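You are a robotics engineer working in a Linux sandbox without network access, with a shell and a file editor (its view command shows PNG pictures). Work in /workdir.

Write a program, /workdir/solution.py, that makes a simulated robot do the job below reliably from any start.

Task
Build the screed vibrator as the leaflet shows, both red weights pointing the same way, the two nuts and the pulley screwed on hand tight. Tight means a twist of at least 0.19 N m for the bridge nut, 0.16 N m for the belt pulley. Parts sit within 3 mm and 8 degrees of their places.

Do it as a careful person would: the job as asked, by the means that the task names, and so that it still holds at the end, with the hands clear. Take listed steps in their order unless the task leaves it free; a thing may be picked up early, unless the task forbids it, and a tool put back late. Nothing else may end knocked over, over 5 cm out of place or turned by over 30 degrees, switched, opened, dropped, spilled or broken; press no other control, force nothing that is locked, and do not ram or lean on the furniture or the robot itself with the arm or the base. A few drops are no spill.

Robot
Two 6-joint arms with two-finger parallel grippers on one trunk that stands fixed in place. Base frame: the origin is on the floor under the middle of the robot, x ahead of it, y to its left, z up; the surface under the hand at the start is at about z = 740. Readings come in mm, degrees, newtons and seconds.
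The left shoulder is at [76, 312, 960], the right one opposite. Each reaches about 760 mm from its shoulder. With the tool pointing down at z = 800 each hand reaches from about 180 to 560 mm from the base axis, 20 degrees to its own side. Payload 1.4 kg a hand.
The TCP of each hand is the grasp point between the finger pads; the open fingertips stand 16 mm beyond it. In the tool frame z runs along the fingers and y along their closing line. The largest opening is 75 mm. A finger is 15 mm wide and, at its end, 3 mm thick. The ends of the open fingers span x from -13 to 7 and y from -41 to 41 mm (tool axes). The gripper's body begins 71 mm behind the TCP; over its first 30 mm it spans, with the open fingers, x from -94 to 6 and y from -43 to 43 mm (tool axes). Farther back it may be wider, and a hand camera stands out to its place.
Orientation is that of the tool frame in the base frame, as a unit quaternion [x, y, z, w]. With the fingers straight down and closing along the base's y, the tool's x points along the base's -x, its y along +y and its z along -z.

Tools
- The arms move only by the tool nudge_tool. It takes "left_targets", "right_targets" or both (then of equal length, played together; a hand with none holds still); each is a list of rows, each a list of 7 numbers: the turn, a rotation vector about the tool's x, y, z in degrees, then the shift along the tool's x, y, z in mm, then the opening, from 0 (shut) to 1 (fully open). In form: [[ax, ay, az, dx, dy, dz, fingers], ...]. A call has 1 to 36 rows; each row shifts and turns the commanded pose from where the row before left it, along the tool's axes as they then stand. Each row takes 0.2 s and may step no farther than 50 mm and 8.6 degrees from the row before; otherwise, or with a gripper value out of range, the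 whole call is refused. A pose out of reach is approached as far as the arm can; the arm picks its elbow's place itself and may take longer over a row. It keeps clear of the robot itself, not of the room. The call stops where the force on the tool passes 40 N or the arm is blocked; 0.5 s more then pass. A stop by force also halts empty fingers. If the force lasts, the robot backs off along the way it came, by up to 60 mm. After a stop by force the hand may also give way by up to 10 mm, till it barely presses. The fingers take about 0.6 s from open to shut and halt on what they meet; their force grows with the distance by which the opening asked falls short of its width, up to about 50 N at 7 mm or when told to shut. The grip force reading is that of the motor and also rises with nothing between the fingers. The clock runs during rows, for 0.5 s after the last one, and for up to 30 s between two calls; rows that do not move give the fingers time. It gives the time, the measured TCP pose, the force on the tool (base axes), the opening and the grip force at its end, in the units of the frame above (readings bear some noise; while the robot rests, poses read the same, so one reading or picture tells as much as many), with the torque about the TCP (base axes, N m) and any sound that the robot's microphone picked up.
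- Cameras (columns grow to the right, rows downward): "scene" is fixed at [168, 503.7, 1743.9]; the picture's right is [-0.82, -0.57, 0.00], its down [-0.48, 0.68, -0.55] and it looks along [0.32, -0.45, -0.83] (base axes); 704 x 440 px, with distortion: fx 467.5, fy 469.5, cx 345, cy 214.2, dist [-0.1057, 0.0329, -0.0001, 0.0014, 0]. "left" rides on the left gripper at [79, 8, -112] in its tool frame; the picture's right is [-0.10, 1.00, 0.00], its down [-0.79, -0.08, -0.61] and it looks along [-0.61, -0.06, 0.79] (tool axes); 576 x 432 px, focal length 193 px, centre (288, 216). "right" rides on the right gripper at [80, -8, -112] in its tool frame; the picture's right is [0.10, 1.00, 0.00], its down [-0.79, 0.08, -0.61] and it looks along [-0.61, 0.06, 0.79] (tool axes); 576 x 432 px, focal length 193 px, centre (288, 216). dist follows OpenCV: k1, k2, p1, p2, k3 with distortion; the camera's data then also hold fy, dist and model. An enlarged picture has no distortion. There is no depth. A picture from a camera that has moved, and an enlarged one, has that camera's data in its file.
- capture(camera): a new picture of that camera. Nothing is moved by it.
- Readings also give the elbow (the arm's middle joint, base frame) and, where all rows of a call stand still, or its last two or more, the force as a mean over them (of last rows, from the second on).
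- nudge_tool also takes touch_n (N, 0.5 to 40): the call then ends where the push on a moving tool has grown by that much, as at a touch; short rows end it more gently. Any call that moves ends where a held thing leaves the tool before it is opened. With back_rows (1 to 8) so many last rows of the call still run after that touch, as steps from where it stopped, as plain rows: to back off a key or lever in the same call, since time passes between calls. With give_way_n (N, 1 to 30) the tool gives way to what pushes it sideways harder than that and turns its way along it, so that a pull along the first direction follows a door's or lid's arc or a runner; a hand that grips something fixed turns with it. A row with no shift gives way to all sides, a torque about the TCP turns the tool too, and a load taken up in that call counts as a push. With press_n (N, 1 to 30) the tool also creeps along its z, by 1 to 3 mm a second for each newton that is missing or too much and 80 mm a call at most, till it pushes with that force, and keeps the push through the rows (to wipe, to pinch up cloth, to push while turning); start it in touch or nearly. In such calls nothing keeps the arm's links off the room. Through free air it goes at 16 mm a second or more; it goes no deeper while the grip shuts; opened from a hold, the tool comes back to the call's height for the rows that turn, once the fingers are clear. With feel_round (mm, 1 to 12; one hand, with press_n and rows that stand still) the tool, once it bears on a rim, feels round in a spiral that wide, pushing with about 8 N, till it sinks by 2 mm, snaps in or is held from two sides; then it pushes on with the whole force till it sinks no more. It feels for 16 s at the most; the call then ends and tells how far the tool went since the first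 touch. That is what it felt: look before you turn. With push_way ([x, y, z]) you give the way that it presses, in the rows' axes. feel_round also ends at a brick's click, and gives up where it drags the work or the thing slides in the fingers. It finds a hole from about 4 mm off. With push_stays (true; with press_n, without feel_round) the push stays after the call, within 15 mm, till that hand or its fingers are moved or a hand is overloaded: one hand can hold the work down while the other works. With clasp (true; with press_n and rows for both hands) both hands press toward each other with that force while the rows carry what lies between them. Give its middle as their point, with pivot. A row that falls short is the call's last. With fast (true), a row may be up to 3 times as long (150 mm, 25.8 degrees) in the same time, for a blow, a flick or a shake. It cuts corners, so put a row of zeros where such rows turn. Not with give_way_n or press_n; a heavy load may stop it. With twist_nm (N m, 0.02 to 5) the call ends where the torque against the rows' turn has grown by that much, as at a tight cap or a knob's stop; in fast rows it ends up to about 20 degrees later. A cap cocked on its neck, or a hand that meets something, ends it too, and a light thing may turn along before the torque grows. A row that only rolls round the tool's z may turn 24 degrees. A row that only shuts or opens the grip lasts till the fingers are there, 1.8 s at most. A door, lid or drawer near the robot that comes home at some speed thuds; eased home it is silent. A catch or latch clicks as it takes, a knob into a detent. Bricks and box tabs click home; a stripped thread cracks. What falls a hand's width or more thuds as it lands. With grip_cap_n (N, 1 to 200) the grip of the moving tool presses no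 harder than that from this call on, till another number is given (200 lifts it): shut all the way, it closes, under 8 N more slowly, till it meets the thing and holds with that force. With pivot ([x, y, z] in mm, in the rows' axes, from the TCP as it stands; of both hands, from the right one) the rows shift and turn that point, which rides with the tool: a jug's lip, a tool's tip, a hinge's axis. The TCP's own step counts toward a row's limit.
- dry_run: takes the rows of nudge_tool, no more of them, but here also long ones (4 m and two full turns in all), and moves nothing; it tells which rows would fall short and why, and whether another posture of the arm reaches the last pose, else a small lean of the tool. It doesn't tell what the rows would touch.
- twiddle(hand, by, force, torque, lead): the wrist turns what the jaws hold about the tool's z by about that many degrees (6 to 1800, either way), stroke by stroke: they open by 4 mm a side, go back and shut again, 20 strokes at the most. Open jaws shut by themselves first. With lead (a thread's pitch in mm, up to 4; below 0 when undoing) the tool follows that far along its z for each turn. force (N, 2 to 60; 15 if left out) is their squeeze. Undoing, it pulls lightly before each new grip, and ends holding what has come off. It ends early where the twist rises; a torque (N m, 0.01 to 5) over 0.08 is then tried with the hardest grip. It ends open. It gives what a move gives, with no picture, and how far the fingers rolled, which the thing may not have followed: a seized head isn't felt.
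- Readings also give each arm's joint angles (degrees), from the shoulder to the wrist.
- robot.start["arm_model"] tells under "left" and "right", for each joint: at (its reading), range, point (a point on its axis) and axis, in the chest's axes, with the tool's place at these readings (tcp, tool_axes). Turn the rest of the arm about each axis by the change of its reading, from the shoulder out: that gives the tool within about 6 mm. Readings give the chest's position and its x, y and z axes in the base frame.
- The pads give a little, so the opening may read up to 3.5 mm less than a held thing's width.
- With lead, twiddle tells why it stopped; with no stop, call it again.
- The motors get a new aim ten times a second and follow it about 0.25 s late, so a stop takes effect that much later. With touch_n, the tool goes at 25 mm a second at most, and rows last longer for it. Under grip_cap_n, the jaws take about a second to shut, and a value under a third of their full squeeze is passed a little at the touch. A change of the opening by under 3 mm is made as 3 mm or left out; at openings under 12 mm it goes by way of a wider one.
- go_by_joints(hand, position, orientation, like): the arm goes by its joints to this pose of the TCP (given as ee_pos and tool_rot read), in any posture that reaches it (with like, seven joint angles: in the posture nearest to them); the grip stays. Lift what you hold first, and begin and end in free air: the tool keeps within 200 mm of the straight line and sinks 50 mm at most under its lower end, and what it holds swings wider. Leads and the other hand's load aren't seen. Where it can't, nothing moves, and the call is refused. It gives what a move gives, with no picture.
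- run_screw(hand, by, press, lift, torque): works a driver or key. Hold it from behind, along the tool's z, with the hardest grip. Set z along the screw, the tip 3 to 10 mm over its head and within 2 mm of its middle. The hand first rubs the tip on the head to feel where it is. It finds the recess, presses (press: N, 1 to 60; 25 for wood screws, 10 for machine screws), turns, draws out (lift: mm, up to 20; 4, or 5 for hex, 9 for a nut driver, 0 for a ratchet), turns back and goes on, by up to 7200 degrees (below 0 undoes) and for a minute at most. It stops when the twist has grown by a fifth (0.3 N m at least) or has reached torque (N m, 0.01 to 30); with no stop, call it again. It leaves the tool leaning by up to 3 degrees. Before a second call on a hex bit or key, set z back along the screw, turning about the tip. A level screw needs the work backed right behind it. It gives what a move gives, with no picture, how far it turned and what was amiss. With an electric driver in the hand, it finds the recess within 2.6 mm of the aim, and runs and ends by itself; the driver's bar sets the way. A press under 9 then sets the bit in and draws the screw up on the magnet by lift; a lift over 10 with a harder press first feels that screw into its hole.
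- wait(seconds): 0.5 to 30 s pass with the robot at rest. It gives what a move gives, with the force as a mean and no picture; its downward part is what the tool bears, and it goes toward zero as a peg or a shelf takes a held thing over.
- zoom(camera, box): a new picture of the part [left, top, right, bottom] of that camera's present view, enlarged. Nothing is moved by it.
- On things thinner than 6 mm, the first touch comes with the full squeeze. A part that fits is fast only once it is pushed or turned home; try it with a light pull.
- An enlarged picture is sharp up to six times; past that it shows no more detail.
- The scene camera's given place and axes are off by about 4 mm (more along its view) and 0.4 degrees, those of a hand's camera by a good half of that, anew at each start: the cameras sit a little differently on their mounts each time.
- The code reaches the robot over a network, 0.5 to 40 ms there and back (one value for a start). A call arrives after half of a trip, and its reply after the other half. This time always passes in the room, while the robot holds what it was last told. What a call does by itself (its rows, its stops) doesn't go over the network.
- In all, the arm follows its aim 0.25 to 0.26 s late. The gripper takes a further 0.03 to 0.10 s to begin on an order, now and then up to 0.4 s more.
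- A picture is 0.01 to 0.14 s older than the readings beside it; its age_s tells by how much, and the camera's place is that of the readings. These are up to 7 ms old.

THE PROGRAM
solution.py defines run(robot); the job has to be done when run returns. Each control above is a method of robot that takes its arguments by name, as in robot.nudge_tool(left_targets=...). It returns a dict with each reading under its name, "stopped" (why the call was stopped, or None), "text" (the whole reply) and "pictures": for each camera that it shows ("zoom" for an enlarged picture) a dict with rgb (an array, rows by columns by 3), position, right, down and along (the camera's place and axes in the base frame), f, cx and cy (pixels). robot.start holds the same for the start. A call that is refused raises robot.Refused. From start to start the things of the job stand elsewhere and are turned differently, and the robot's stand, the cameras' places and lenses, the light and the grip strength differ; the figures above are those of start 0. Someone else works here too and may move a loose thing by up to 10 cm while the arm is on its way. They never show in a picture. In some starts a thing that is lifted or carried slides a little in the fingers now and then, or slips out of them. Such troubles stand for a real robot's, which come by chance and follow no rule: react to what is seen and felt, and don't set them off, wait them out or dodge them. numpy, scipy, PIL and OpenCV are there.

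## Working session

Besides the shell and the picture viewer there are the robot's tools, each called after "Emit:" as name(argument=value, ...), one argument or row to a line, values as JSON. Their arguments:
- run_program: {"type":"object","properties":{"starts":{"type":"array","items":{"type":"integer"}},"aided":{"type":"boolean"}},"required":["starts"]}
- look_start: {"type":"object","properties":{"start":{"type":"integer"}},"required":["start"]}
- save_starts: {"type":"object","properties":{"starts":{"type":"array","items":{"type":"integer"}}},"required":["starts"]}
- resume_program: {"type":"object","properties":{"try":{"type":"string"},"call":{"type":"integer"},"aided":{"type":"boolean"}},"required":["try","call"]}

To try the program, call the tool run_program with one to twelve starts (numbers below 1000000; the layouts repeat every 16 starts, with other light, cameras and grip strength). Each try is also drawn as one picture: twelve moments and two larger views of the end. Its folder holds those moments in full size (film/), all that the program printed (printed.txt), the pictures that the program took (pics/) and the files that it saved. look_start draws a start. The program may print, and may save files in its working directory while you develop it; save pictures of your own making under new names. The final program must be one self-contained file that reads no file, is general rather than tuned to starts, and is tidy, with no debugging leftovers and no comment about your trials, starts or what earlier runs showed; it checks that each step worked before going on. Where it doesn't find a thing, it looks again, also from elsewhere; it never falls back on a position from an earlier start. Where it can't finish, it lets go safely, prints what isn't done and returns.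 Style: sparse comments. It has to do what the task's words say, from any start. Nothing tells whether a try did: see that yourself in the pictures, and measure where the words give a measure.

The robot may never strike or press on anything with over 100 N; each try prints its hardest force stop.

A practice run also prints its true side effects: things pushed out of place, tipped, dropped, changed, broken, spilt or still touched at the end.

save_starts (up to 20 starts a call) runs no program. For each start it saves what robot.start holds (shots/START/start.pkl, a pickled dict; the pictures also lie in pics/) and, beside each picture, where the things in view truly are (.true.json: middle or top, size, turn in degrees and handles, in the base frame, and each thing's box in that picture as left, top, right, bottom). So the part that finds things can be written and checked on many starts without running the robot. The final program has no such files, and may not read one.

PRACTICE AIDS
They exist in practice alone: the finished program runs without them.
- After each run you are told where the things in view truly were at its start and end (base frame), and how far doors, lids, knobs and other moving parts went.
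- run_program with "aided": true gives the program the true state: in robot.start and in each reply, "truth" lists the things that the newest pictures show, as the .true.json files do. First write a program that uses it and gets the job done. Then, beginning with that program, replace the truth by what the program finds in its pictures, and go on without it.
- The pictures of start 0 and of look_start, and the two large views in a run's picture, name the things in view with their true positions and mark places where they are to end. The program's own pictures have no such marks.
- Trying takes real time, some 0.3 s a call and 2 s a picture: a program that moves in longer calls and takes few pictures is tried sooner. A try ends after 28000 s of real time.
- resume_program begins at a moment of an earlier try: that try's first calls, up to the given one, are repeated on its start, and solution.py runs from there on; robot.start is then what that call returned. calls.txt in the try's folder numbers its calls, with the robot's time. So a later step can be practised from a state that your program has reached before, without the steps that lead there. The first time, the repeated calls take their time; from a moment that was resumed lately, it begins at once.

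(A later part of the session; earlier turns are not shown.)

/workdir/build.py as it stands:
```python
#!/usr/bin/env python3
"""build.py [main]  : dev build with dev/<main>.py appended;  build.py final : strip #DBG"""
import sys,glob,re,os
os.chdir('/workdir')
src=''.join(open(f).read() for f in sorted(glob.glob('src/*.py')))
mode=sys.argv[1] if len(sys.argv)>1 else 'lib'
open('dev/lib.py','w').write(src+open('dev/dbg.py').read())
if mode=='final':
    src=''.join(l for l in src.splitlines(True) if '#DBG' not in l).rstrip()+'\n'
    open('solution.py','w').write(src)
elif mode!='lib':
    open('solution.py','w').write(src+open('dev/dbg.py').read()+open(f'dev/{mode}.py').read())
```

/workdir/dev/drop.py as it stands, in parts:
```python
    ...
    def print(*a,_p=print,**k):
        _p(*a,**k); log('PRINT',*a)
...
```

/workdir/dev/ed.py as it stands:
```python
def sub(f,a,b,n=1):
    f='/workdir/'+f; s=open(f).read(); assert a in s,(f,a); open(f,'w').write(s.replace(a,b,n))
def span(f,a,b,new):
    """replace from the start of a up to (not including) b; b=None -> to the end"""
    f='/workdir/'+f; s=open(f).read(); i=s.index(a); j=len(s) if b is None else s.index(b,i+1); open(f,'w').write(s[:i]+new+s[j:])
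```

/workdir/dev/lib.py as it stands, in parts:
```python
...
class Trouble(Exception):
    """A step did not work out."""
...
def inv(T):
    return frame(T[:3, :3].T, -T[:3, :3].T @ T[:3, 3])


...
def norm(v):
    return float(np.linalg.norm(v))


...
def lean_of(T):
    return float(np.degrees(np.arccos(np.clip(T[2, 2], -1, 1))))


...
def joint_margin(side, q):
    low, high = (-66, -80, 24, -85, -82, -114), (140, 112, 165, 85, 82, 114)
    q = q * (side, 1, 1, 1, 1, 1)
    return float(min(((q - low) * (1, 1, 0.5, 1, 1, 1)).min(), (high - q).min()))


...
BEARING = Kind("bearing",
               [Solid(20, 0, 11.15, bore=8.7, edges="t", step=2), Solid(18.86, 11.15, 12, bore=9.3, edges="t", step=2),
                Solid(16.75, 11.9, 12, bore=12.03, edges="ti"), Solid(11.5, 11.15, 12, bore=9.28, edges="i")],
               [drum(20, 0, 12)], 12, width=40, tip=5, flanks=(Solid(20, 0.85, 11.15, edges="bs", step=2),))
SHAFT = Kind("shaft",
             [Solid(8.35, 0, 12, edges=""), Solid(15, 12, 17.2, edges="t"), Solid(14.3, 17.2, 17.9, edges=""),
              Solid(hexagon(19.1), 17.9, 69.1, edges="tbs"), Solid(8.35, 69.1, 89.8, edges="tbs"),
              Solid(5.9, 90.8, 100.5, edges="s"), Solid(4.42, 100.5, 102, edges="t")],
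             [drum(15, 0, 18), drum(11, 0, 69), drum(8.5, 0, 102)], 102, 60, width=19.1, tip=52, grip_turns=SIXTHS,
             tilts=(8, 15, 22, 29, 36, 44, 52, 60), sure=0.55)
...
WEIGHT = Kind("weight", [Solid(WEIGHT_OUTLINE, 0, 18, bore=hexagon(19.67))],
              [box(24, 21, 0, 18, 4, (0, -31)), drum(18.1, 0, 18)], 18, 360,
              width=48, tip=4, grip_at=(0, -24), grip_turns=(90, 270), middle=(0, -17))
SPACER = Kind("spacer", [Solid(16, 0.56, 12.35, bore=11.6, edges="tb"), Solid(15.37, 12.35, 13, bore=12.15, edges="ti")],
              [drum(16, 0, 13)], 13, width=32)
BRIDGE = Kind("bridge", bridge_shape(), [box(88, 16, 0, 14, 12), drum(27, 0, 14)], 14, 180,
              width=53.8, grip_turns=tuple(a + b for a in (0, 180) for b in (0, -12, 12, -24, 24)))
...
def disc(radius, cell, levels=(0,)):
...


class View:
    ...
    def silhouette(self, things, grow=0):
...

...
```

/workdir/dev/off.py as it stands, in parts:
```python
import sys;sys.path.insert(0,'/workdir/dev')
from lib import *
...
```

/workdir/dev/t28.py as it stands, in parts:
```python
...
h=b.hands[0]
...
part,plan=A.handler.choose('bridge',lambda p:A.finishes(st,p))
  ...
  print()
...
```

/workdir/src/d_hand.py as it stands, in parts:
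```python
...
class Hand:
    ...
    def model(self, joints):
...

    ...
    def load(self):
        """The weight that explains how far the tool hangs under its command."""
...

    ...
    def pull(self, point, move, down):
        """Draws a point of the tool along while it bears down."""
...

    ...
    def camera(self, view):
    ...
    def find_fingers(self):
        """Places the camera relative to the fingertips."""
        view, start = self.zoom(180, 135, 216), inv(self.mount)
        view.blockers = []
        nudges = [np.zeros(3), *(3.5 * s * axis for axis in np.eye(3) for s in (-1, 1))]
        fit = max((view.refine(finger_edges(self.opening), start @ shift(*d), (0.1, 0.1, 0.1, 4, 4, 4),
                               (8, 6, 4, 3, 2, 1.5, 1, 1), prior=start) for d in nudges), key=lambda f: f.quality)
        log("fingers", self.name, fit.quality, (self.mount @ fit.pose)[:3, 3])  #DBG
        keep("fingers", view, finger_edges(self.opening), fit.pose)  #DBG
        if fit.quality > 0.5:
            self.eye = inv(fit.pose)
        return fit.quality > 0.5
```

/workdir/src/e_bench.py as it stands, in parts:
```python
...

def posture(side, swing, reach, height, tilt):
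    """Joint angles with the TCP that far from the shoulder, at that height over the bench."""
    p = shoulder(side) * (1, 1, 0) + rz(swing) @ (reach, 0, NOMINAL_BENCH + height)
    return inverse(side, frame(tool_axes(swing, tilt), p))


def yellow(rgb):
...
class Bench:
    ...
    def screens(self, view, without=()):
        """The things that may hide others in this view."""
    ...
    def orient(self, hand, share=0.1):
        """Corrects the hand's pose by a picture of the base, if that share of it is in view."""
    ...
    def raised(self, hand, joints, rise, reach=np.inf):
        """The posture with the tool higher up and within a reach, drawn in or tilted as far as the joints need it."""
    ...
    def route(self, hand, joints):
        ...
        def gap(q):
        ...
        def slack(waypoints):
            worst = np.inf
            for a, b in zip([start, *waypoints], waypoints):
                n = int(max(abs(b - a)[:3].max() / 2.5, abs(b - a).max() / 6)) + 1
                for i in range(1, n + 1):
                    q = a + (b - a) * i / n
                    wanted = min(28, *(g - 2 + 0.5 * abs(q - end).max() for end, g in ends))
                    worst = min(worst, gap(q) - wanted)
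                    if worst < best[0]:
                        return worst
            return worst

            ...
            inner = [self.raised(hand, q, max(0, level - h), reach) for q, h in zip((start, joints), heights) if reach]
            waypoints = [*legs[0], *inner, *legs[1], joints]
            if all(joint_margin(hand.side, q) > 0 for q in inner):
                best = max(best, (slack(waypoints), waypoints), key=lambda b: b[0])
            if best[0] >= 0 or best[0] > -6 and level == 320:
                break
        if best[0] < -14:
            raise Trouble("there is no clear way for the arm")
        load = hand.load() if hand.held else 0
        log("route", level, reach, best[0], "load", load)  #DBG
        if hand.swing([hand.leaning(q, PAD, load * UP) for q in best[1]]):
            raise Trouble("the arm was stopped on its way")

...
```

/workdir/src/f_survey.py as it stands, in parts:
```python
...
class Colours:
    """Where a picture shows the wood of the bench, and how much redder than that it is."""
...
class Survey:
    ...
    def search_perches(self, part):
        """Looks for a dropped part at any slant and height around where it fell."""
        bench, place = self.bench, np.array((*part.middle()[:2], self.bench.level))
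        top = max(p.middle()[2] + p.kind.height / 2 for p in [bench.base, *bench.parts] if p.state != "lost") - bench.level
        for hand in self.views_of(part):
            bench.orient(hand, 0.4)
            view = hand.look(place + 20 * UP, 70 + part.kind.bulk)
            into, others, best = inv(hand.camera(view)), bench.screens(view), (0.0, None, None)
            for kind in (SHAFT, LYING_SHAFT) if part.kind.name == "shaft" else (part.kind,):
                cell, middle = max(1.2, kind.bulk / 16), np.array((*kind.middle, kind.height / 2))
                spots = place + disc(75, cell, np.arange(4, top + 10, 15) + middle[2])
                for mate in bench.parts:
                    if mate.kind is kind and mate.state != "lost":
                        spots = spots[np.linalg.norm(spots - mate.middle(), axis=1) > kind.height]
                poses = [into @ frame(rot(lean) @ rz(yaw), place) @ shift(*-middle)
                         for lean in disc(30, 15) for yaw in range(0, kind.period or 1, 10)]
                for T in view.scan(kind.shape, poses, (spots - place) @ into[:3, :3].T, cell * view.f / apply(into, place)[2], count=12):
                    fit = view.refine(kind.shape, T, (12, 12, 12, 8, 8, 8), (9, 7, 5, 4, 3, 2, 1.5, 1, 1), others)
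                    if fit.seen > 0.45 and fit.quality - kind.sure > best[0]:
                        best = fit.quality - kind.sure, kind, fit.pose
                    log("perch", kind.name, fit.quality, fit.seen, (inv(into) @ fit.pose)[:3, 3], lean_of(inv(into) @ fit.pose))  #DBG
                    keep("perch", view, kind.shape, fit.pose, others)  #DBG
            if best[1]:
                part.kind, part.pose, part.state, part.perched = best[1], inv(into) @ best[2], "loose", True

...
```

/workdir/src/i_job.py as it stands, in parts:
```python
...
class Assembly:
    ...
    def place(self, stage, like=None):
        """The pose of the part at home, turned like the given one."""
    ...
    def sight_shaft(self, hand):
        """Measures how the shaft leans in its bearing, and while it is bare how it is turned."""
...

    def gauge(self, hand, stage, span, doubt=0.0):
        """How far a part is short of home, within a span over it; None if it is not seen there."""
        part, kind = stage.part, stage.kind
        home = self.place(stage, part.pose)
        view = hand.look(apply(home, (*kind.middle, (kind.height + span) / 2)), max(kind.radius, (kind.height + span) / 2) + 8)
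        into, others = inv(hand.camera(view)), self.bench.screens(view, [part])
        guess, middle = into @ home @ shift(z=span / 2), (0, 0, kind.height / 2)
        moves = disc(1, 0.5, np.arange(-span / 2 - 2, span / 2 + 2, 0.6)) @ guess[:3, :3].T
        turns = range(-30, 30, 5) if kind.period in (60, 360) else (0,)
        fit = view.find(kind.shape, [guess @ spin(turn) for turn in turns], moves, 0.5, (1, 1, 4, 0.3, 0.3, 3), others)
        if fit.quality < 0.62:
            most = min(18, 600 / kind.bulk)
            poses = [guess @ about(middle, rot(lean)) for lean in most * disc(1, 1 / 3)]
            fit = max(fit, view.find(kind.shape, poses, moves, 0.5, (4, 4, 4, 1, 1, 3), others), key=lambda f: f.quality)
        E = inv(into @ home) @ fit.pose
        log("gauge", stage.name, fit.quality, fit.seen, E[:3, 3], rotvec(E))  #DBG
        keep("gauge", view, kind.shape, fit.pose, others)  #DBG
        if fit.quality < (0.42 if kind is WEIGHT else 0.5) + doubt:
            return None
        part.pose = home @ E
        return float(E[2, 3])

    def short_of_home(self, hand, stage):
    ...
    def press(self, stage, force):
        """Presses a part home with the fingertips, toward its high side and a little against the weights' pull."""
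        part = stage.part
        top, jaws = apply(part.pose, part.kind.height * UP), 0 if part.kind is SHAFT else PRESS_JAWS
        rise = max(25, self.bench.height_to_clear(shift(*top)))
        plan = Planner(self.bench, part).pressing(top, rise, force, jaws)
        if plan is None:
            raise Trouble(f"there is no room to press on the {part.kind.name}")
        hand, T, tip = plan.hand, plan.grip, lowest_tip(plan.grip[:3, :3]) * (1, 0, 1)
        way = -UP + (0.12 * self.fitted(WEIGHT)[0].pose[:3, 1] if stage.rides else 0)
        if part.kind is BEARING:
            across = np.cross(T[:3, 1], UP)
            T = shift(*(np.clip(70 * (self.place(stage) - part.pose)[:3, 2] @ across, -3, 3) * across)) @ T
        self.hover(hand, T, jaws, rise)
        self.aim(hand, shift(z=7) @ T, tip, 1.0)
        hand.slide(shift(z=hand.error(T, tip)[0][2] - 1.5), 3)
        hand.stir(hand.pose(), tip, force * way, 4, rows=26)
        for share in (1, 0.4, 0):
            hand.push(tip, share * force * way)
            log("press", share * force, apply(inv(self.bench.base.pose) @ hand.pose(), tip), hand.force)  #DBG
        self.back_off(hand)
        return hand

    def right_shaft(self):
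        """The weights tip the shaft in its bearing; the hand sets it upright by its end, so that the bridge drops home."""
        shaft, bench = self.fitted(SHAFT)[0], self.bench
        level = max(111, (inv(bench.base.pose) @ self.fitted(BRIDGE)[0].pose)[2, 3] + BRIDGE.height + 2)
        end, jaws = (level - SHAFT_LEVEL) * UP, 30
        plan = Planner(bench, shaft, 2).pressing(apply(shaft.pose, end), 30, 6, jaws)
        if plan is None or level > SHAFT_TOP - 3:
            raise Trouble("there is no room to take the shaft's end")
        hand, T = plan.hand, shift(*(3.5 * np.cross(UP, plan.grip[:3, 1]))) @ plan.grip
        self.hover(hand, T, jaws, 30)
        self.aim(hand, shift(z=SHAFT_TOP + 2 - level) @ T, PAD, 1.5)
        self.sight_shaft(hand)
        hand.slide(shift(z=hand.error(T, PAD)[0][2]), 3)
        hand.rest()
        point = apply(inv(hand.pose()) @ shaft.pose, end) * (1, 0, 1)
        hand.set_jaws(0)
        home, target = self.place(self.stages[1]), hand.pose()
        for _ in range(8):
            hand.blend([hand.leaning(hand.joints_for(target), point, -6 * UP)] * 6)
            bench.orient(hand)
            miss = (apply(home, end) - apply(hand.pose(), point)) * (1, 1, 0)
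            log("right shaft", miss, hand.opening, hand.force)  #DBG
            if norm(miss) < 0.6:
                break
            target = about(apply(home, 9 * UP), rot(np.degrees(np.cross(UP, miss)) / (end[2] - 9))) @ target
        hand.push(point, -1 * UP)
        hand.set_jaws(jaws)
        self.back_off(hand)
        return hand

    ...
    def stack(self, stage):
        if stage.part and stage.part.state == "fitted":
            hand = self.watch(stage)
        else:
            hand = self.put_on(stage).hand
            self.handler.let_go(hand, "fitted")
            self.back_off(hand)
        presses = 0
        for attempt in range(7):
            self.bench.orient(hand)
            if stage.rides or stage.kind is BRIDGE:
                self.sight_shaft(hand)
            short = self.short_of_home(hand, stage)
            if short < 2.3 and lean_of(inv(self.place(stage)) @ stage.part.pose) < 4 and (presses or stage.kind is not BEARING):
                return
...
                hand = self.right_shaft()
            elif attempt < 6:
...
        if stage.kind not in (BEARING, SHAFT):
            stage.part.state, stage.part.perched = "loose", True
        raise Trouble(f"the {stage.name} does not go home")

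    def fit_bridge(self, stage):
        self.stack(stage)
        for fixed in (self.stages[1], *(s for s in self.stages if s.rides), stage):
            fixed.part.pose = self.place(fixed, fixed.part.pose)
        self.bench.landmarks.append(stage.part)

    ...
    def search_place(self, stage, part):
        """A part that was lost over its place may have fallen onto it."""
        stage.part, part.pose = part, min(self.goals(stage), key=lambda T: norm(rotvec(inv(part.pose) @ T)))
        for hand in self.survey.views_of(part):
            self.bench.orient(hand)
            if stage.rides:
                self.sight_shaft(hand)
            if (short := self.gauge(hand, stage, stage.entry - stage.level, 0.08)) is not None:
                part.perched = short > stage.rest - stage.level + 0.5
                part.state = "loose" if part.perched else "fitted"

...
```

View /workdir/v/m.png

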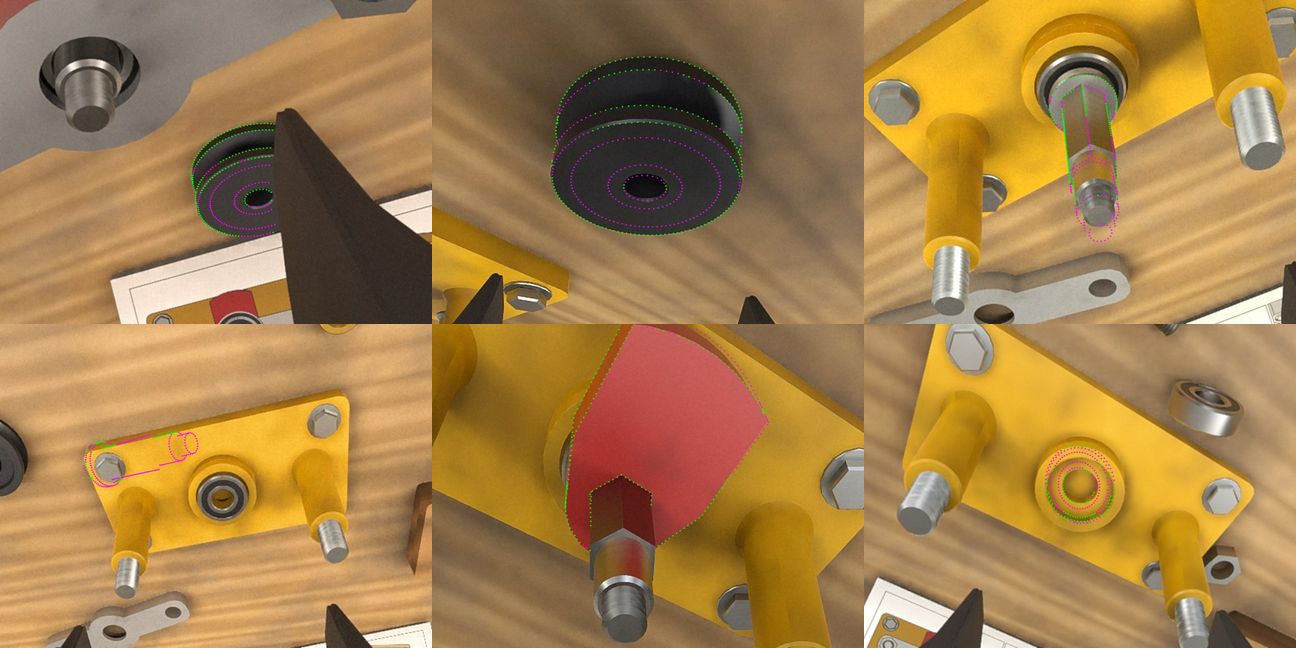

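```bash
cd /workdir; cat > /tmp/e5.py <<'EOF'
import sys; sys.path.insert(0,'/workdir/dev')
from ed import *
J='src/i_job.py'; G='src/g_plan.py'; H='src/h_skills.py'; F='src/f_survey.py'; E='src/e_bench.py'; D='src/d_hand.py'
span(E,"                    wanted = min(28,","        load = hand.load()",'''                    room, wanted = gap(q), min(28, *(g - 2 + 0.5 * abs(q - end).max() for end, g in ends))
                    worst = min(worst, room - min(wanted, 18), (room - wanted) / 2)
                    if worst < best[0]:
                        return worst
            return worst

        ends, best = [(q, gap(q)) for q in (start, joints)], (-np.inf, None)
        heights = [hand.model(q)[2, 3] - self.level for q in (start, joints)]
        for (reach, steep), level in product(ROUTES, (0, 90, 130, 175, 220, 270, 320)):
            rises = [(q, max(0, level - h)) for q, h in zip((start, joints), heights)]
            legs = [[self.raised(hand, q, min(rise, steep))] if rise > 5 else [] for q, rise in rises]
            inner = [self.raised(hand, q, rise, reach) for q, rise in rises if reach]
            waypoints = [*legs[0], *inner, *legs[1], joints]
            if all(joint_margin(hand.side, q) > 0 for q in inner):
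                best = max(best, (slack(waypoints), waypoints), key=lambda b: b[0])
            if best[0] >= 0 or best[0] > -3 and level == 320:
                break
        if best[0] < -12:
            self.failures.append((hand, hand.model(joints)))
            raise Trouble("there is no clear way for the arm")
''')
sub(E,'''def posture(side''','''ROUTES = (None, 999), (320, 999), (260, 999), (320, 25), (260, 25)    # reach to draw in to, and upright rise before that


def posture(side''')
sub(E,'''for s in (-1, 1))]


ROUTES''','''for s in (-1, 1))]
ROUTES''')
# stacking
span(J,"        presses = 0\n        for attempt in range(7)","    def fit_bridge(",'''        presses, allowed = 0, 3.5 if stage.kind in (WEIGHT, SPACER) else 2.3
        for attempt in range(7):
            self.bench.orient(hand)
            if stage.rides or stage.kind is BRIDGE:
                self.sight_shaft(hand)
            short = self.short_of_home(hand, stage)
            if short < allowed and lean_of(inv(self.place(stage)) @ stage.part.pose) < 4 and (presses or stage.kind is not BEARING):
                return
            if stage.kind is BRIDGE and short > 3.5 and attempt % 3 < 2:
                hand = self.right_shaft()
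            elif attempt < 6:
                hand, presses = self.press(stage, min(stage.press + 5 * presses, 33)), presses + 1
            if hand is None:
                break
        if stage.kind not in (BEARING, SHAFT):
            stage.part.state, stage.part.perched = "loose", True
        raise Trouble(f"the {stage.name} does not go home")

''')
sub(J,'''        if plan is None:
            raise Trouble(f"there is no room to press on the {part.kind.name}")
''','''        if plan is None:
            return None
''')
sub(J,'''            raise Trouble("there is no room to take the shaft's end")
''','''            return None
''')
sub(J,'"""Presses a part home with the fingertips, toward its high side and a little against the weights\' pull."""',
      '"""Presses a part home with the fingertips, toward its high side; gives the hand that did it, if there was room."""')
sub(J,'''    def gauge(self, hand, stage, span, doubt=0.0):
        """How far a part is short of home, within a span over it; None if it is not seen there."""''','''    def gauge(self, hand, stage, span, aside=1.0):
        """How far a part is short of home, within a span over it and that far aside; None if it is not seen there."""''')
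sub(J,"(kind.height + span) / 2) + 8)","(kind.height + span) / 2) + aside + 7)")
sub(J,"moves = disc(1, 0.5, np.arange(-span","moves = disc(aside, 0.5, np.arange(-span")
sub(J,"(0.42 if kind is WEIGHT else 0.5) + doubt:","(0.41 if kind is WEIGHT else 0.49) + aside / 100:")
span(J,"            if (short := self.gauge(hand, stage, stage.entry - stage.level, 0.08))","                part.state = \"loose\" if part.perched",'''            if (short := self.gauge(hand, stage, stage.entry - stage.level + 2, 9)) is not None:
                aside = norm((inv(self.place(stage)) @ part.pose)[:2, 3])
                part.perched = short > stage.rest - stage.level + 0.5 or aside > 3.5
''')
sub(F,'''            into, others, best = inv(hand.camera(view)), bench.screens(view), (0.0, None, None)
            for kind in (SHAFT''','''            into, others, best = inv(hand.camera(view)), bench.screens(view), (0.0, None, None)
            background = Colours(view.rgb).wood | yellow(view.rgb)
            for kind in (SHAFT''')
sub(F,"if fit.seen > 0.45 and fit.quality - kind.sure > best[0]:","if fit.seen > 0.45 and fit.quality - kind.sure > best[0] and background[view.silhouette([(kind.shape, fit.pose)])].mean() < 0.6:")
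EOF
python3 /tmp/e5.py && python3 build.py full && cd dev && cat >> t28.py <<'EOF'
h.swing=lambda w: print([q.round() for q in w]); b.route(h,q1)
EOF
python3 t28.py | tail -2
```

```text
[0 0s] route 320 320 -0.2 load 0
[array([ 26.,  46.,  78.,  44.,   7., -80.]), array([ 26.,   1., 100.,  68.,   7., -80.]), array([11., 12., 86., 84., -9., 84.]), array([11., 60., 50., 71., -9., 84.]), array([11., 62., 54., 67., -9., 84.])]
```

```bash
cd /workdir && ls && wc -l src/*.py && python3 build.py full && python3 -c "import ast;ast.parse(open('solution.py').read())" && wc -l solution.py && ls runs | tail -5
```

```text
build.py
dev
mont.py
pics
runs
shots
solution.py
src
src_047
src_048
src_050
start0
v
   164 src/a_geo.py
   311 src/b_shapes.py
   146 src/c_vision.py
   246 src/d_hand.py
   265 src/e_bench.py
   214 src/f_survey.py
   237 src/g_plan.py
   205 src/h_skills.py
   502 src/i_job.py
  2290 total
2392 solution.py
052_start67
052_start68
052_start69
052_start70
052_start71
```

Emit:
run_program(
  starts=[72,73,74,75,76,77,78,79,80,81,82,83],
)

```text
start 72: the program ran to its end; ended at 634 s after 461 calls; force stops 0; side effects: none; picture: runs/053_start72/film.png
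truly, at the start (base frame, mm): sealed bearing middle [526.0, 280.0, 746.0], turned -175.0 degrees; vibrator shaft middle [459.0, 431.0, 791.0], turned 7.0 degrees; eccentric weight middle [325.0, -32.0, 749.0], turned 148.0 degrees; brass spacer middle [521.0, 143.0, 746.0], turned 95.0 degrees; eccentric weight middle [425.0, -66.0, 749.0], turned 112.0 degrees; sealed bearing middle [619.0, 83.0, 746.0], turned 47.0 degrees; bearing bridge middle [597.0, -154.0, 747.0], turned -27.0 degrees; bridge nut middle [393.0, 56.0, 746.0], turned 110.0 degrees; bridge nut middle [405.0, 350.0, 746.0], turned -148.0 degrees; belt pulley middle [414.0, -350.0, 750.0], turned -84.0 degrees; shaft block middle [600.0, 200.0, 755.0], turned -90.0 degrees
truly, at the end (base frame, mm): sealed bearing middle [520.0, 0.0, 765.0], turned 166.0 degrees; vibrator shaft middle [516.0, -1.0, 811.0], turned -30.0 degrees; eccentric weight middle [502.0, -1.0, 786.0], turned -90.0 degrees; brass spacer middle [521.0, 143.0, 746.0], turned 95.0 degrees; eccentric weight middle [425.0, -66.0, 749.0], turned 112.0 degrees; sealed bearing middle [619.0, 83.0, 746.0], turned 47.0 degrees; bearing bridge middle [597.0, -154.0, 747.0], turned -27.0 degrees; bridge nut middle [393.0, 56.0, 746.0], turned 110.0 degrees; bridge nut middle [405.0, 350.0, 746.0], turned -148.0 degrees; belt pulley middle [414.0, -350.0, 750.0], turned -84.0 degrees
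c0 106; lower bearing: the bearing is not where it was
c1 207; c2 270; lower weight: the lower weight is not seen at its place
c3 387; spacer: no hand can bring the spacer to its place
spacer: no hand can bring the spacer to its place
spacer: no hand can bring the spacer to its place
spacer: no hand can bring the spacer to its place
spacer: no hand can bring the spacer to its place
spacer: no hand can bring the spacer to its place
spacer: no hand can bring the spacer to its place
spacer: no hand can bring the spacer to its place
spacer: no hand can bring the spacer to its place
spacer: no hand can bring the spacer to its place
GAVE UP the spacer could not be fitted
time 867

start 73: the program ran to its end; ended at 2214 s after 1605 calls; force stops 0; side effects: none; picture: runs/053_start73/film.png
truly, at the start (base frame, mm): sealed bearing middle [483.0, 30.0, 746.0], turned 27.0 degrees; vibrator shaft middle [600.0, -133.0, 791.0], turned -96.0 degrees; eccentric weight middle [369.0, -232.0, 749.0], turned -180.0 degrees; brass spacer middle [346.0, 289.0, 746.0], turned -15.0 degrees; eccentric weight middle [569.0, -250.0, 749.0], turned -1.0 degrees; sealed bearing middle [624.0, 329.0, 746.0], turned -16.0 degrees; bearing bridge middle [671.0, -350.0, 747.0], turned -95.0 degrees; bridge nut middle [412.0, 98.0, 746.0], turned 22.0 degrees; bridge nut middle [443.0, 176.0, 746.0], turned -142.0 degrees; belt pulley middle [541.0, -519.0, 750.0], turned 124.0 degrees
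truly, at the end (base frame, mm): sealed bearing middle [521.0, -101.0, 834.0], turned -23.0 degrees; vibrator shaft middle [520.0, -101.0, 810.0], turned -96.0 degrees; eccentric weight middle [503.0, -99.0, 817.0], turned -96.0 degrees; brass spacer middle [520.0, -101.0, 802.0], turned -122.0 degrees; eccentric weight middle [503.0, -99.0, 786.0], turned -96.0 degrees; sealed bearing middle [520.0, -100.0, 765.0], turned -38.0 degrees; bearing bridge middle [521.0, -100.0, 838.0], turned -90.0 degrees; bridge nut middle [520.0, -172.0, 851.0], turned 64.0 degrees; bridge nut middle [520.0, -28.0, 851.0], turned -126.0 degrees; belt pulley middle [520.0, -101.0, 860.0], turned -111.0 degrees
c0 102; c1 184; c2 245; c3 310; c4 440; c5 501; c6 629; c7 813; c8 1069; c9 1344; c10 1604; time 3236

start 74: the program ran to its end; ended at 2045 s after 1481 calls; force stops 0; side effects: none; picture: runs/053_start74/film.png
truly, at the start (base frame, mm): sealed bearing middle [240.0, -420.0, 746.0], turned 51.0 degrees; vibrator shaft middle [406.0, -220.0, 791.0], turned -44.0 degrees; eccentric weight middle [266.0, -646.0, 749.0], turned 24.0 degrees; brass spacer middle [489.0, -184.0, 746.0], turned -83.0 degrees; eccentric weight middle [153.0, -470.0, 749.0], turned 41.0 degrees; sealed bearing middle [694.0, 41.0, 746.0], turned -62.0 degrees; bearing bridge middle [468.0, -473.0, 747.0], turned -140.0 degrees; bridge nut middle [518.0, -30.0, 746.0], turned -50.0 degrees; bridge nut middle [526.0, 42.0, 746.0], turned -93.0 degrees; belt pulley middle [106.0, -575.0, 750.0], turned -142.0 degrees
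truly, at the end (base frame, mm): sealed bearing middle [403.0, -333.0, 765.0], turned -4.0 degrees; vibrator shaft middle [403.0, -333.0, 810.0], turned 104.0 degrees; eccentric weight middle [391.0, -321.0, 786.0], turned -136.0 degrees; brass spacer middle [403.0, -333.0, 802.0], turned 64.0 degrees; eccentric weight middle [391.0, -321.0, 817.0], turned -136.0 degrees; bearing bridge middle [403.0, -333.0, 838.0], turned -135.0 degrees; bridge nut middle [352.0, -383.0, 851.0], turned -11.0 degrees; bridge nut middle [454.0, -281.0, 851.0], turned -88.0 degrees; belt pulley middle [403.0, -333.0, 860.0], turned 172.0 degrees
c0 136; c1 200; c2 251; c3 324; c4 384; c5 500; upper bearing: the bearing slipped out
upper bearing: the bearing slipped out
c6 690; c7 783; c8 1023; c9 1252; c10 1480; time 3065

start 75: the program ran to its end; ended at 2047 s after 1466 calls; force stops 0; side effects: none; picture: runs/053_start75/film.png
truly, at the start (base frame, mm): sealed bearing middle [304.0, 154.0, 746.0], turned 48.0 degrees; vibrator shaft middle [410.0, 239.0, 791.0], turned -103.0 degrees; eccentric weight middle [405.0, 113.0, 749.0], turned -15.0 degrees; brass spacer middle [484.0, 532.0, 746.0], turned -33.0 degrees; eccentric weight middle [539.0, -109.0, 749.0], turned 53.0 degrees; sealed bearing middle [481.0, 403.0, 746.0], turned -146.0 degrees; bearing bridge middle [583.0, -354.0, 747.0], turned 150.0 degrees; bridge nut middle [563.0, 492.0, 746.0], turned 125.0 degrees; bridge nut middle [749.0, 374.0, 746.0], turned -22.0 degrees; belt pulley middle [372.0, -232.0, 750.0], turned -130.0 degrees
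truly, at the end (base frame, mm): sealed bearing middle [521.0, 150.0, 834.0], turned 81.0 degrees; vibrator shaft middle [521.0, 150.0, 810.0], turned -150.0 degrees; eccentric weight middle [504.0, 149.0, 786.0], turned -90.0 degrees; brass spacer middle [520.0, 150.0, 802.0], turned -54.0 degrees; eccentric weight middle [504.0, 149.0, 817.0], turned -90.0 degrees; sealed bearing middle [520.0, 150.0, 765.0], turned -177.0 degrees; bearing bridge middle [521.0, 149.0, 838.0], turned -90.0 degrees; bridge nut middle [520.0, 78.0, 851.0], turned 102.0 degrees; bridge nut middle [520.0, 222.0, 851.0], turned -24.0 degrees; belt pulley middle [521.0, 150.0, 860.0], turned -44.0 degrees
c0 104; c1 183; c2 252; c3 324; c4 394; c5 516; c6 630; c7 730; c8 980; c9 1232; c10 1465; time 3019

start 76: the program ran to its end; ended at 2212 s after 1582 calls; force stops 0; side effects: none; picture: runs/053_start76/film.png
truly, at the start (base frame, mm): sealed bearing middle [506.0, 362.0, 746.0], turned -54.0 degrees; vibrator shaft middle [614.0, 397.0, 791.0], turned -159.0 degrees; eccentric weight middle [301.0, -118.0, 749.0], turned 25.0 degrees; brass spacer middle [582.0, 258.0, 746.0], turned -95.0 degrees; eccentric weight middle [500.0, 89.0, 749.0], turned 53.0 degrees; sealed bearing middle [379.0, 55.0, 746.0], turned 88.0 degrees; bearing bridge middle [509.0, -226.0, 747.0], turned -4.0 degrees; bridge nut middle [372.0, 261.0, 746.0], turned 102.0 degrees; bridge nut middle [481.0, 262.0, 746.0], turned -149.0 degrees; belt pulley middle [549.0, -325.0, 750.0], turned -119.0 degrees; shaft block middle [600.0, 150.0, 755.0], turned -90.0 degrees
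truly, at the end (base frame, mm): eccentric weight middle [503.0, -49.0, 786.0], turned -96.0 degrees; brass spacer middle [520.0, -51.0, 802.0], turned -142.0 degrees; eccentric weight middle [503.0, -49.0, 817.0], turned -96.0 degrees; sealed bearing middle [520.0, -50.0, 765.0], turned 75.0 degrees; bearing bridge middle [520.0, -50.0, 838.0], turned 90.0 degrees; bridge nut middle [520.0, 22.0, 851.0], turned 96.0 degrees; bridge nut middle [520.0, -122.0, 851.0], turned 169.0 degrees; belt pulley middle [520.0, -51.0, 860.0], turned -24.0 degrees
c0 104; c1 179; c2 258; c3 331; c4 407; c5 541; c6 627; c7 704; c8 1034; c9 1301; c10 1581; time 3199

start 77: the program ran to its end; ended at 2167 s after 1502 calls; force stops 0; side effects: none; picture: runs/053_start77/film.png
truly, at the start (base frame, mm): sealed bearing middle [383.0, 136.0, 746.0], turned 75.0 degrees; vibrator shaft middle [672.0, 280.0, 791.0], turned 6.0 degrees; eccentric weight middle [393.0, -275.0, 749.0], turned 27.0 degrees; brass spacer middle [597.0, 64.0, 746.0], turned 162.0 degrees; eccentric weight middle [378.0, -127.0, 749.0], turned -145.0 degrees; sealed bearing middle [437.0, 60.0, 746.0], turned 177.0 degrees; bearing bridge middle [539.0, -236.0, 747.0], turned -9.0 degrees; bridge nut middle [763.0, 328.0, 746.0], turned -158.0 degrees; bridge nut middle [587.0, 244.0, 746.0], turned -126.0 degrees; belt pulley middle [603.0, -395.0, 750.0], turned -92.0 degrees
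truly, at the end (base frame, mm): sealed bearing middle [520.0, -50.0, 765.0], turned 46.0 degrees; vibrator shaft middle [520.0, -50.0, 810.0], turned -33.0 degrees; eccentric weight middle [503.0, -50.0, 817.0], turned -93.0 degrees; brass spacer middle [520.0, -50.0, 802.0], turned 107.0 degrees; eccentric weight middle [503.0, -50.0, 786.0], turned -93.0 degrees; sealed bearing middle [520.0, -50.0, 834.0], turned 169.0 degrees; bearing bridge middle [520.0, -50.0, 838.0], turned 90.0 degrees; bridge nut middle [520.0, 22.0, 851.0], turned -142.0 degrees; bridge nut middle [520.0, -122.0, 851.0], turned -126.0 degrees; belt pulley middle [520.0, -50.0, 860.0], turned -2.0 degrees
c0 107; c1 174; c2 233; c3 304; c4 382; c5 484; c6 579; c7 650; c8 958; c9 1234; c10 1501; time 3306

start 78: the program ran to its end; ended at 2356 s after 1699 calls; force stops 0; side effects: none; picture: runs/053_start78/film.png
truly, at the start (base frame, mm): sealed bearing middle [421.0, 21.0, 746.0], turned 144.0 degrees; vibrator shaft middle [456.0, 237.0, 791.0], turned -6.0 degrees; eccentric weight middle [389.0, -260.0, 749.0], turned -90.0 degrees; brass spacer middle [449.0, 82.0, 746.0], turned 83.0 degrees; eccentric weight middle [269.0, -48.0, 749.0], turned 50.0 degrees; sealed bearing middle [482.0, 367.0, 746.0], turned 10.0 degrees; bearing bridge middle [641.0, -91.0, 747.0], turned 77.0 degrees; bridge nut middle [545.0, 452.0, 746.0], turned 161.0 degrees; bridge nut middle [509.0, 259.0, 746.0], turned -17.0 degrees; belt pulley middle [522.0, -249.0, 750.0], turned 141.0 degrees; shaft block middle [600.0, 250.0, 755.0], turned -90.0 degrees
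truly, at the end (base frame, mm): sealed bearing middle [520.0, 50.0, 834.0], turned 164.0 degrees; vibrator shaft middle [520.0, 50.0, 810.0], turned -27.0 degrees; eccentric weight middle [503.0, 49.0, 786.0], turned -87.0 degrees; brass spacer middle [520.0, 50.0, 802.0], turned 114.0 degrees; eccentric weight middle [503.0, 49.0, 817.0], turned -87.0 degrees; sealed bearing middle [520.0, 49.0, 765.0], turned -20.0 degrees; bearing bridge middle [520.0, 50.0, 838.0], turned 89.0 degrees; bridge nut middle [520.0, -22.0, 851.0], turned 109.0 degrees; bridge nut middle [520.0, 122.0, 851.0], turned -25.0 degrees; belt pulley middle [520.0, 50.0, 860.0], turned -75.0 degrees
c0 110; c1 186; c2 261; c3 339; c4 470; c5 541; c6 640; c7 737; c8 1078; c9 1348; pulley: the pulley is not where it was
c10 1698; time 3438

start 79: the program ran to its end; ended at 2119 s after 1513 calls; force stops 0; side effects: none; picture: runs/053_start79/film.png
truly, at the start (base frame, mm): sealed bearing middle [372.0, 308.0, 746.0], turned 124.0 degrees; vibrator shaft middle [486.0, 400.0, 791.0], turned -115.0 degrees; eccentric weight middle [421.0, 133.0, 749.0], turned -112.0 degrees; brass spacer middle [39.0, 542.0, 746.0], turned 30.0 degrees; eccentric weight middle [613.0, 162.0, 749.0], turned 103.0 degrees; sealed bearing middle [159.0, 460.0, 746.0], turned 136.0 degrees; bearing bridge middle [575.0, 422.0, 747.0], turned 142.0 degrees; bridge nut middle [389.0, 528.0, 746.0], turned 71.0 degrees; bridge nut middle [471.0, 535.0, 746.0], turned -152.0 degrees; belt pulley middle [687.0, 102.0, 750.0], turned 19.0 degrees; shaft block middle [283.0, 636.0, 755.0], turned -45.0 degrees
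truly, at the end (base frame, mm): sealed bearing middle [368.0, 439.0, 765.0], turned 149.0 degrees; vibrator shaft middle [368.0, 438.0, 810.0], turned -105.0 degrees; eccentric weight middle [356.0, 426.0, 786.0], turned -45.0 degrees; brass spacer middle [368.0, 438.0, 802.0], turned -63.0 degrees; eccentric weight middle [356.0, 426.0, 817.0], turned -45.0 degrees; sealed bearing middle [368.0, 438.0, 834.0], turned 148.0 degrees; bearing bridge middle [367.0, 438.0, 838.0], turned 135.0 degrees; bridge nut middle [317.0, 489.0, 851.0], turned 132.0 degrees; bridge nut middle [419.0, 387.0, 851.0], turned -111.0 degrees; belt pulley middle [368.0, 438.0, 860.0], turned 73.0 degrees; shaft block middle [283.0, 636.0, 755.0], turned -45.0 degrees
c0 87; c1 165; c2 230; lower weight: the weight is not where it was
lower weight: the weight is not where it was
c3 315; c4 381; c5 507; upper bearing: the bearing is not where it was
c6 661; c7 754; c8 995; c9 1222; c10 1512; time 3264

start 80: the program ran to its end; ended at 2134 s after 1510 calls; force stops 0; side effects: none; picture: runs/053_start80/film.png
truly, at the start (base frame, mm): sealed bearing middle [527.0, 433.0, 746.0], turned -153.0 degrees; vibrator shaft middle [502.0, 280.0, 791.0], turned -90.0 degrees; eccentric weight middle [395.0, 4.0, 749.0], turned -145.0 degrees; brass spacer middle [337.0, 166.0, 746.0], turned -17.0 degrees; eccentric weight middle [433.0, -167.0, 749.0], turned 69.0 degrees; sealed bearing middle [712.0, 381.0, 746.0], turned 69.0 degrees; bearing bridge middle [572.0, -321.0, 747.0], turned 118.0 degrees; bridge nut middle [421.0, 115.0, 746.0], turned 77.0 degrees; bridge nut middle [514.0, 329.0, 746.0], turned 152.0 degrees; belt pulley middle [401.0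, -424.0, 750.0], turned -50.0 degrees
truly, at the end (base frame, mm): sealed bearing middle [520.0, 50.0, 765.0], turned 175.0 degrees; eccentric weight middle [503.0, 50.0, 786.0], turned -89.0 degrees; brass spacer middle [520.0, 50.0, 802.0], turned 12.0 degrees; eccentric weight middle [503.0, 50.0, 817.0], turned -89.0 degrees; sealed bearing middle [520.0, 50.0, 834.0], turned 39.0 degrees; bearing bridge middle [520.0, 50.0, 838.0], turned -90.0 degrees; bridge nut middle [520.0, -22.0, 851.0], turned 109.0 degrees; bridge nut middle [520.0, 122.0, 851.0], turned 153.0 degrees; belt pulley middle [520.0, 50.0, 860.0], turned 89.0 degrees
c0 103; c1 197; c2 249; c3 317; c4 394; c5 502; c6 645; c7 749; c8 996; c9 1239; c10 1509; time 3220

start 81: the program ran to its end; ended at 2502 s after 1816 calls; force stops 0; side effects: none; picture: runs/053_start81/film.png
truly, at the start (base frame, mm): sealed bearing middle [368.0, -189.0, 746.0], turned -147.0 degrees; vibrator shaft middle [500.0, 295.0, 791.0], turned -40.0 degrees; eccentric weight middle [468.0, -70.0, 749.0], turned -127.0 degrees; brass spacer middle [692.0, -26.0, 746.0], turned 28.0 degrees; eccentric weight middle [542.0, -315.0, 749.0], turned 58.0 degrees; sealed bearing middle [544.0, 69.0, 746.0], turned -29.0 degrees; bearing bridge middle [580.0, -544.0, 747.0], turned -155.0 degrees; bridge nut middle [559.0, 395.0, 746.0], turned 64.0 degrees; bridge nut middle [502.0, 338.0, 746.0], turned 79.0 degrees; belt pulley middle [421.0, -316.0, 750.0], turned -79.0 degrees
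truly, at the end (base frame, mm): sealed bearing middle [570.0, -100.0, 765.0], turned -141.0 degrees; vibrator shaft middle [570.0, -100.0, 810.0], turned -154.0 degrees; eccentric weight middle [553.0, -99.0, 786.0], turned -94.0 degrees; brass spacer middle [569.0, -100.0, 802.0], turned 25.0 degrees; eccentric weight middle [553.0, -99.0, 817.0], turned -94.0 degrees; sealed bearing middle [570.0, -100.0, 834.0], turned -48.0 degrees; bearing bridge middle [570.0, -100.0, 838.0], turned -90.0 degrees; bridge nut middle [570.0, -28.0, 851.0], turned -29.0 degrees; bridge nut middle [570.0, -172.0, 851.0], turned 37.0 degrees; belt pulley middle [570.0, -100.0, 860.0], turned -1.0 degrees
c0 102; c1 186; c2 317; c3 392; c4 531; c5 655; c6 749; c7 820; c8 1105; c9 1582; c10 1815; time 3532

start 82: the program ran to its end; ended at 2079 s after 1503 calls; force stops 0; side effects: none; picture: runs/053_start82/film.png
truly, at the start (base frame, mm): sealed bearing middle [487.0, 550.0, 746.0], turned -97.0 degrees; vibrator shaft middle [565.0, 128.0, 791.0], turned 2.0 degrees; eccentric weight middle [603.0, -108.0, 749.0], turned 167.0 degrees; brass spacer middle [416.0, 344.0, 746.0], turned 23.0 degrees; eccentric weight middle [437.0, -261.0, 749.0], turned 49.0 degrees; sealed bearing middle [271.0, 606.0, 746.0], turned -95.0 degrees; bearing bridge middle [663.0, 105.0, 747.0], turned 103.0 degrees; bridge nut middle [618.0, 530.0, 746.0], turned -159.0 degrees; bridge nut middle [355.0, 538.0, 746.0], turned 149.0 degrees; belt pulley middle [458.0, 79.0, 750.0], turned 42.0 degrees
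truly, at the end (base frame, mm): sealed bearing middle [520.0, 250.0, 834.0], turned -136.0 degrees; vibrator shaft middle [520.0, 250.0, 810.0], turned 30.0 degrees; eccentric weight middle [503.0, 250.0, 817.0], turned -90.0 degrees; brass spacer middle [519.0, 250.0, 802.0], turned 4.0 degrees; eccentric weight middle [503.0, 250.0, 786.0], turned -89.0 degrees; sealed bearing middle [520.0, 250.0, 765.0], turned -154.0 degrees; bearing bridge middle [519.0, 250.0, 838.0], turned 90.0 degrees; bridge nut middle [520.0, 322.0, 851.0], turned -71.0 degrees; bridge nut middle [520.0, 178.0, 851.0], turned 154.0 degrees; belt pulley middle [520.0, 250.0, 860.0], turned 88.0 degrees
c0 104; c1 162; c2 216; lower weight: the weight is not where it was
c3 335; c4 408; c5 526; c6 635; c7 783; c8 1020; c9 1263; c10 1502; time 3128

start 83: the program ran to its end; ended at 2321 s after 1634 calls; force stops 0; side effects: none; picture: runs/053_start83/film.png
truly, at the start (base frame, mm): sealed bearing middle [508.0, 151.0, 746.0], turned 152.0 degrees; vibrator shaft middle [444.0, -145.0, 791.0], turned 0.0 degrees; eccentric weight middle [563.0, -239.0, 749.0], turned -17.0 degrees; brass spacer middle [396.0, 86.0, 746.0], turned -98.0 degrees; eccentric weight middle [471.0, -343.0, 749.0], turned 119.0 degrees; sealed bearing middle [634.0, -69.0, 746.0], turned -128.0 degrees; bearing bridge middle [452.0, -513.0, 747.0], turned 145.0 degrees; bridge nut middle [560.0, 295.0, 746.0], turned 90.0 degrees; bridge nut middle [729.0, 232.0, 746.0], turned 111.0 degrees; belt pulley middle [373.0, -131.0, 750.0], turned -176.0 degrees
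truly, at the end (base frame, mm): sealed bearing middle [520.0, -100.0, 834.0], turned 133.0 degrees; vibrator shaft middle [520.0, -100.0, 810.0], turned 26.0 degrees; eccentric weight middle [503.0, -99.0, 786.0], turned -94.0 degrees; brass spacer middle [519.0, -100.0, 802.0], turned -144.0 degrees; eccentric weight middle [503.0, -99.0, 817.0], turned -94.0 degrees; sealed bearing middle [520.0, -101.0, 765.0], turned -128.0 degrees; bearing bridge middle [520.0, -100.0, 838.0], turned -90.0 degrees; bridge nut middle [520.0, -172.0, 851.0], turned 69.0 degrees; bridge nut middle [520.0, -28.0, 851.0], turned 49.0 degrees; belt pulley middle [520.0, -100.0, 860.0], turned -104.0 degrees
c0 111; c1 204; c2 265; c3 340; c4 415; c5 523; c6 611; c7 710; c8 1013; second nut: the nut is not where it was
second nut: the nut is not where it was
c9 1375; c10 1633; time 3388
```

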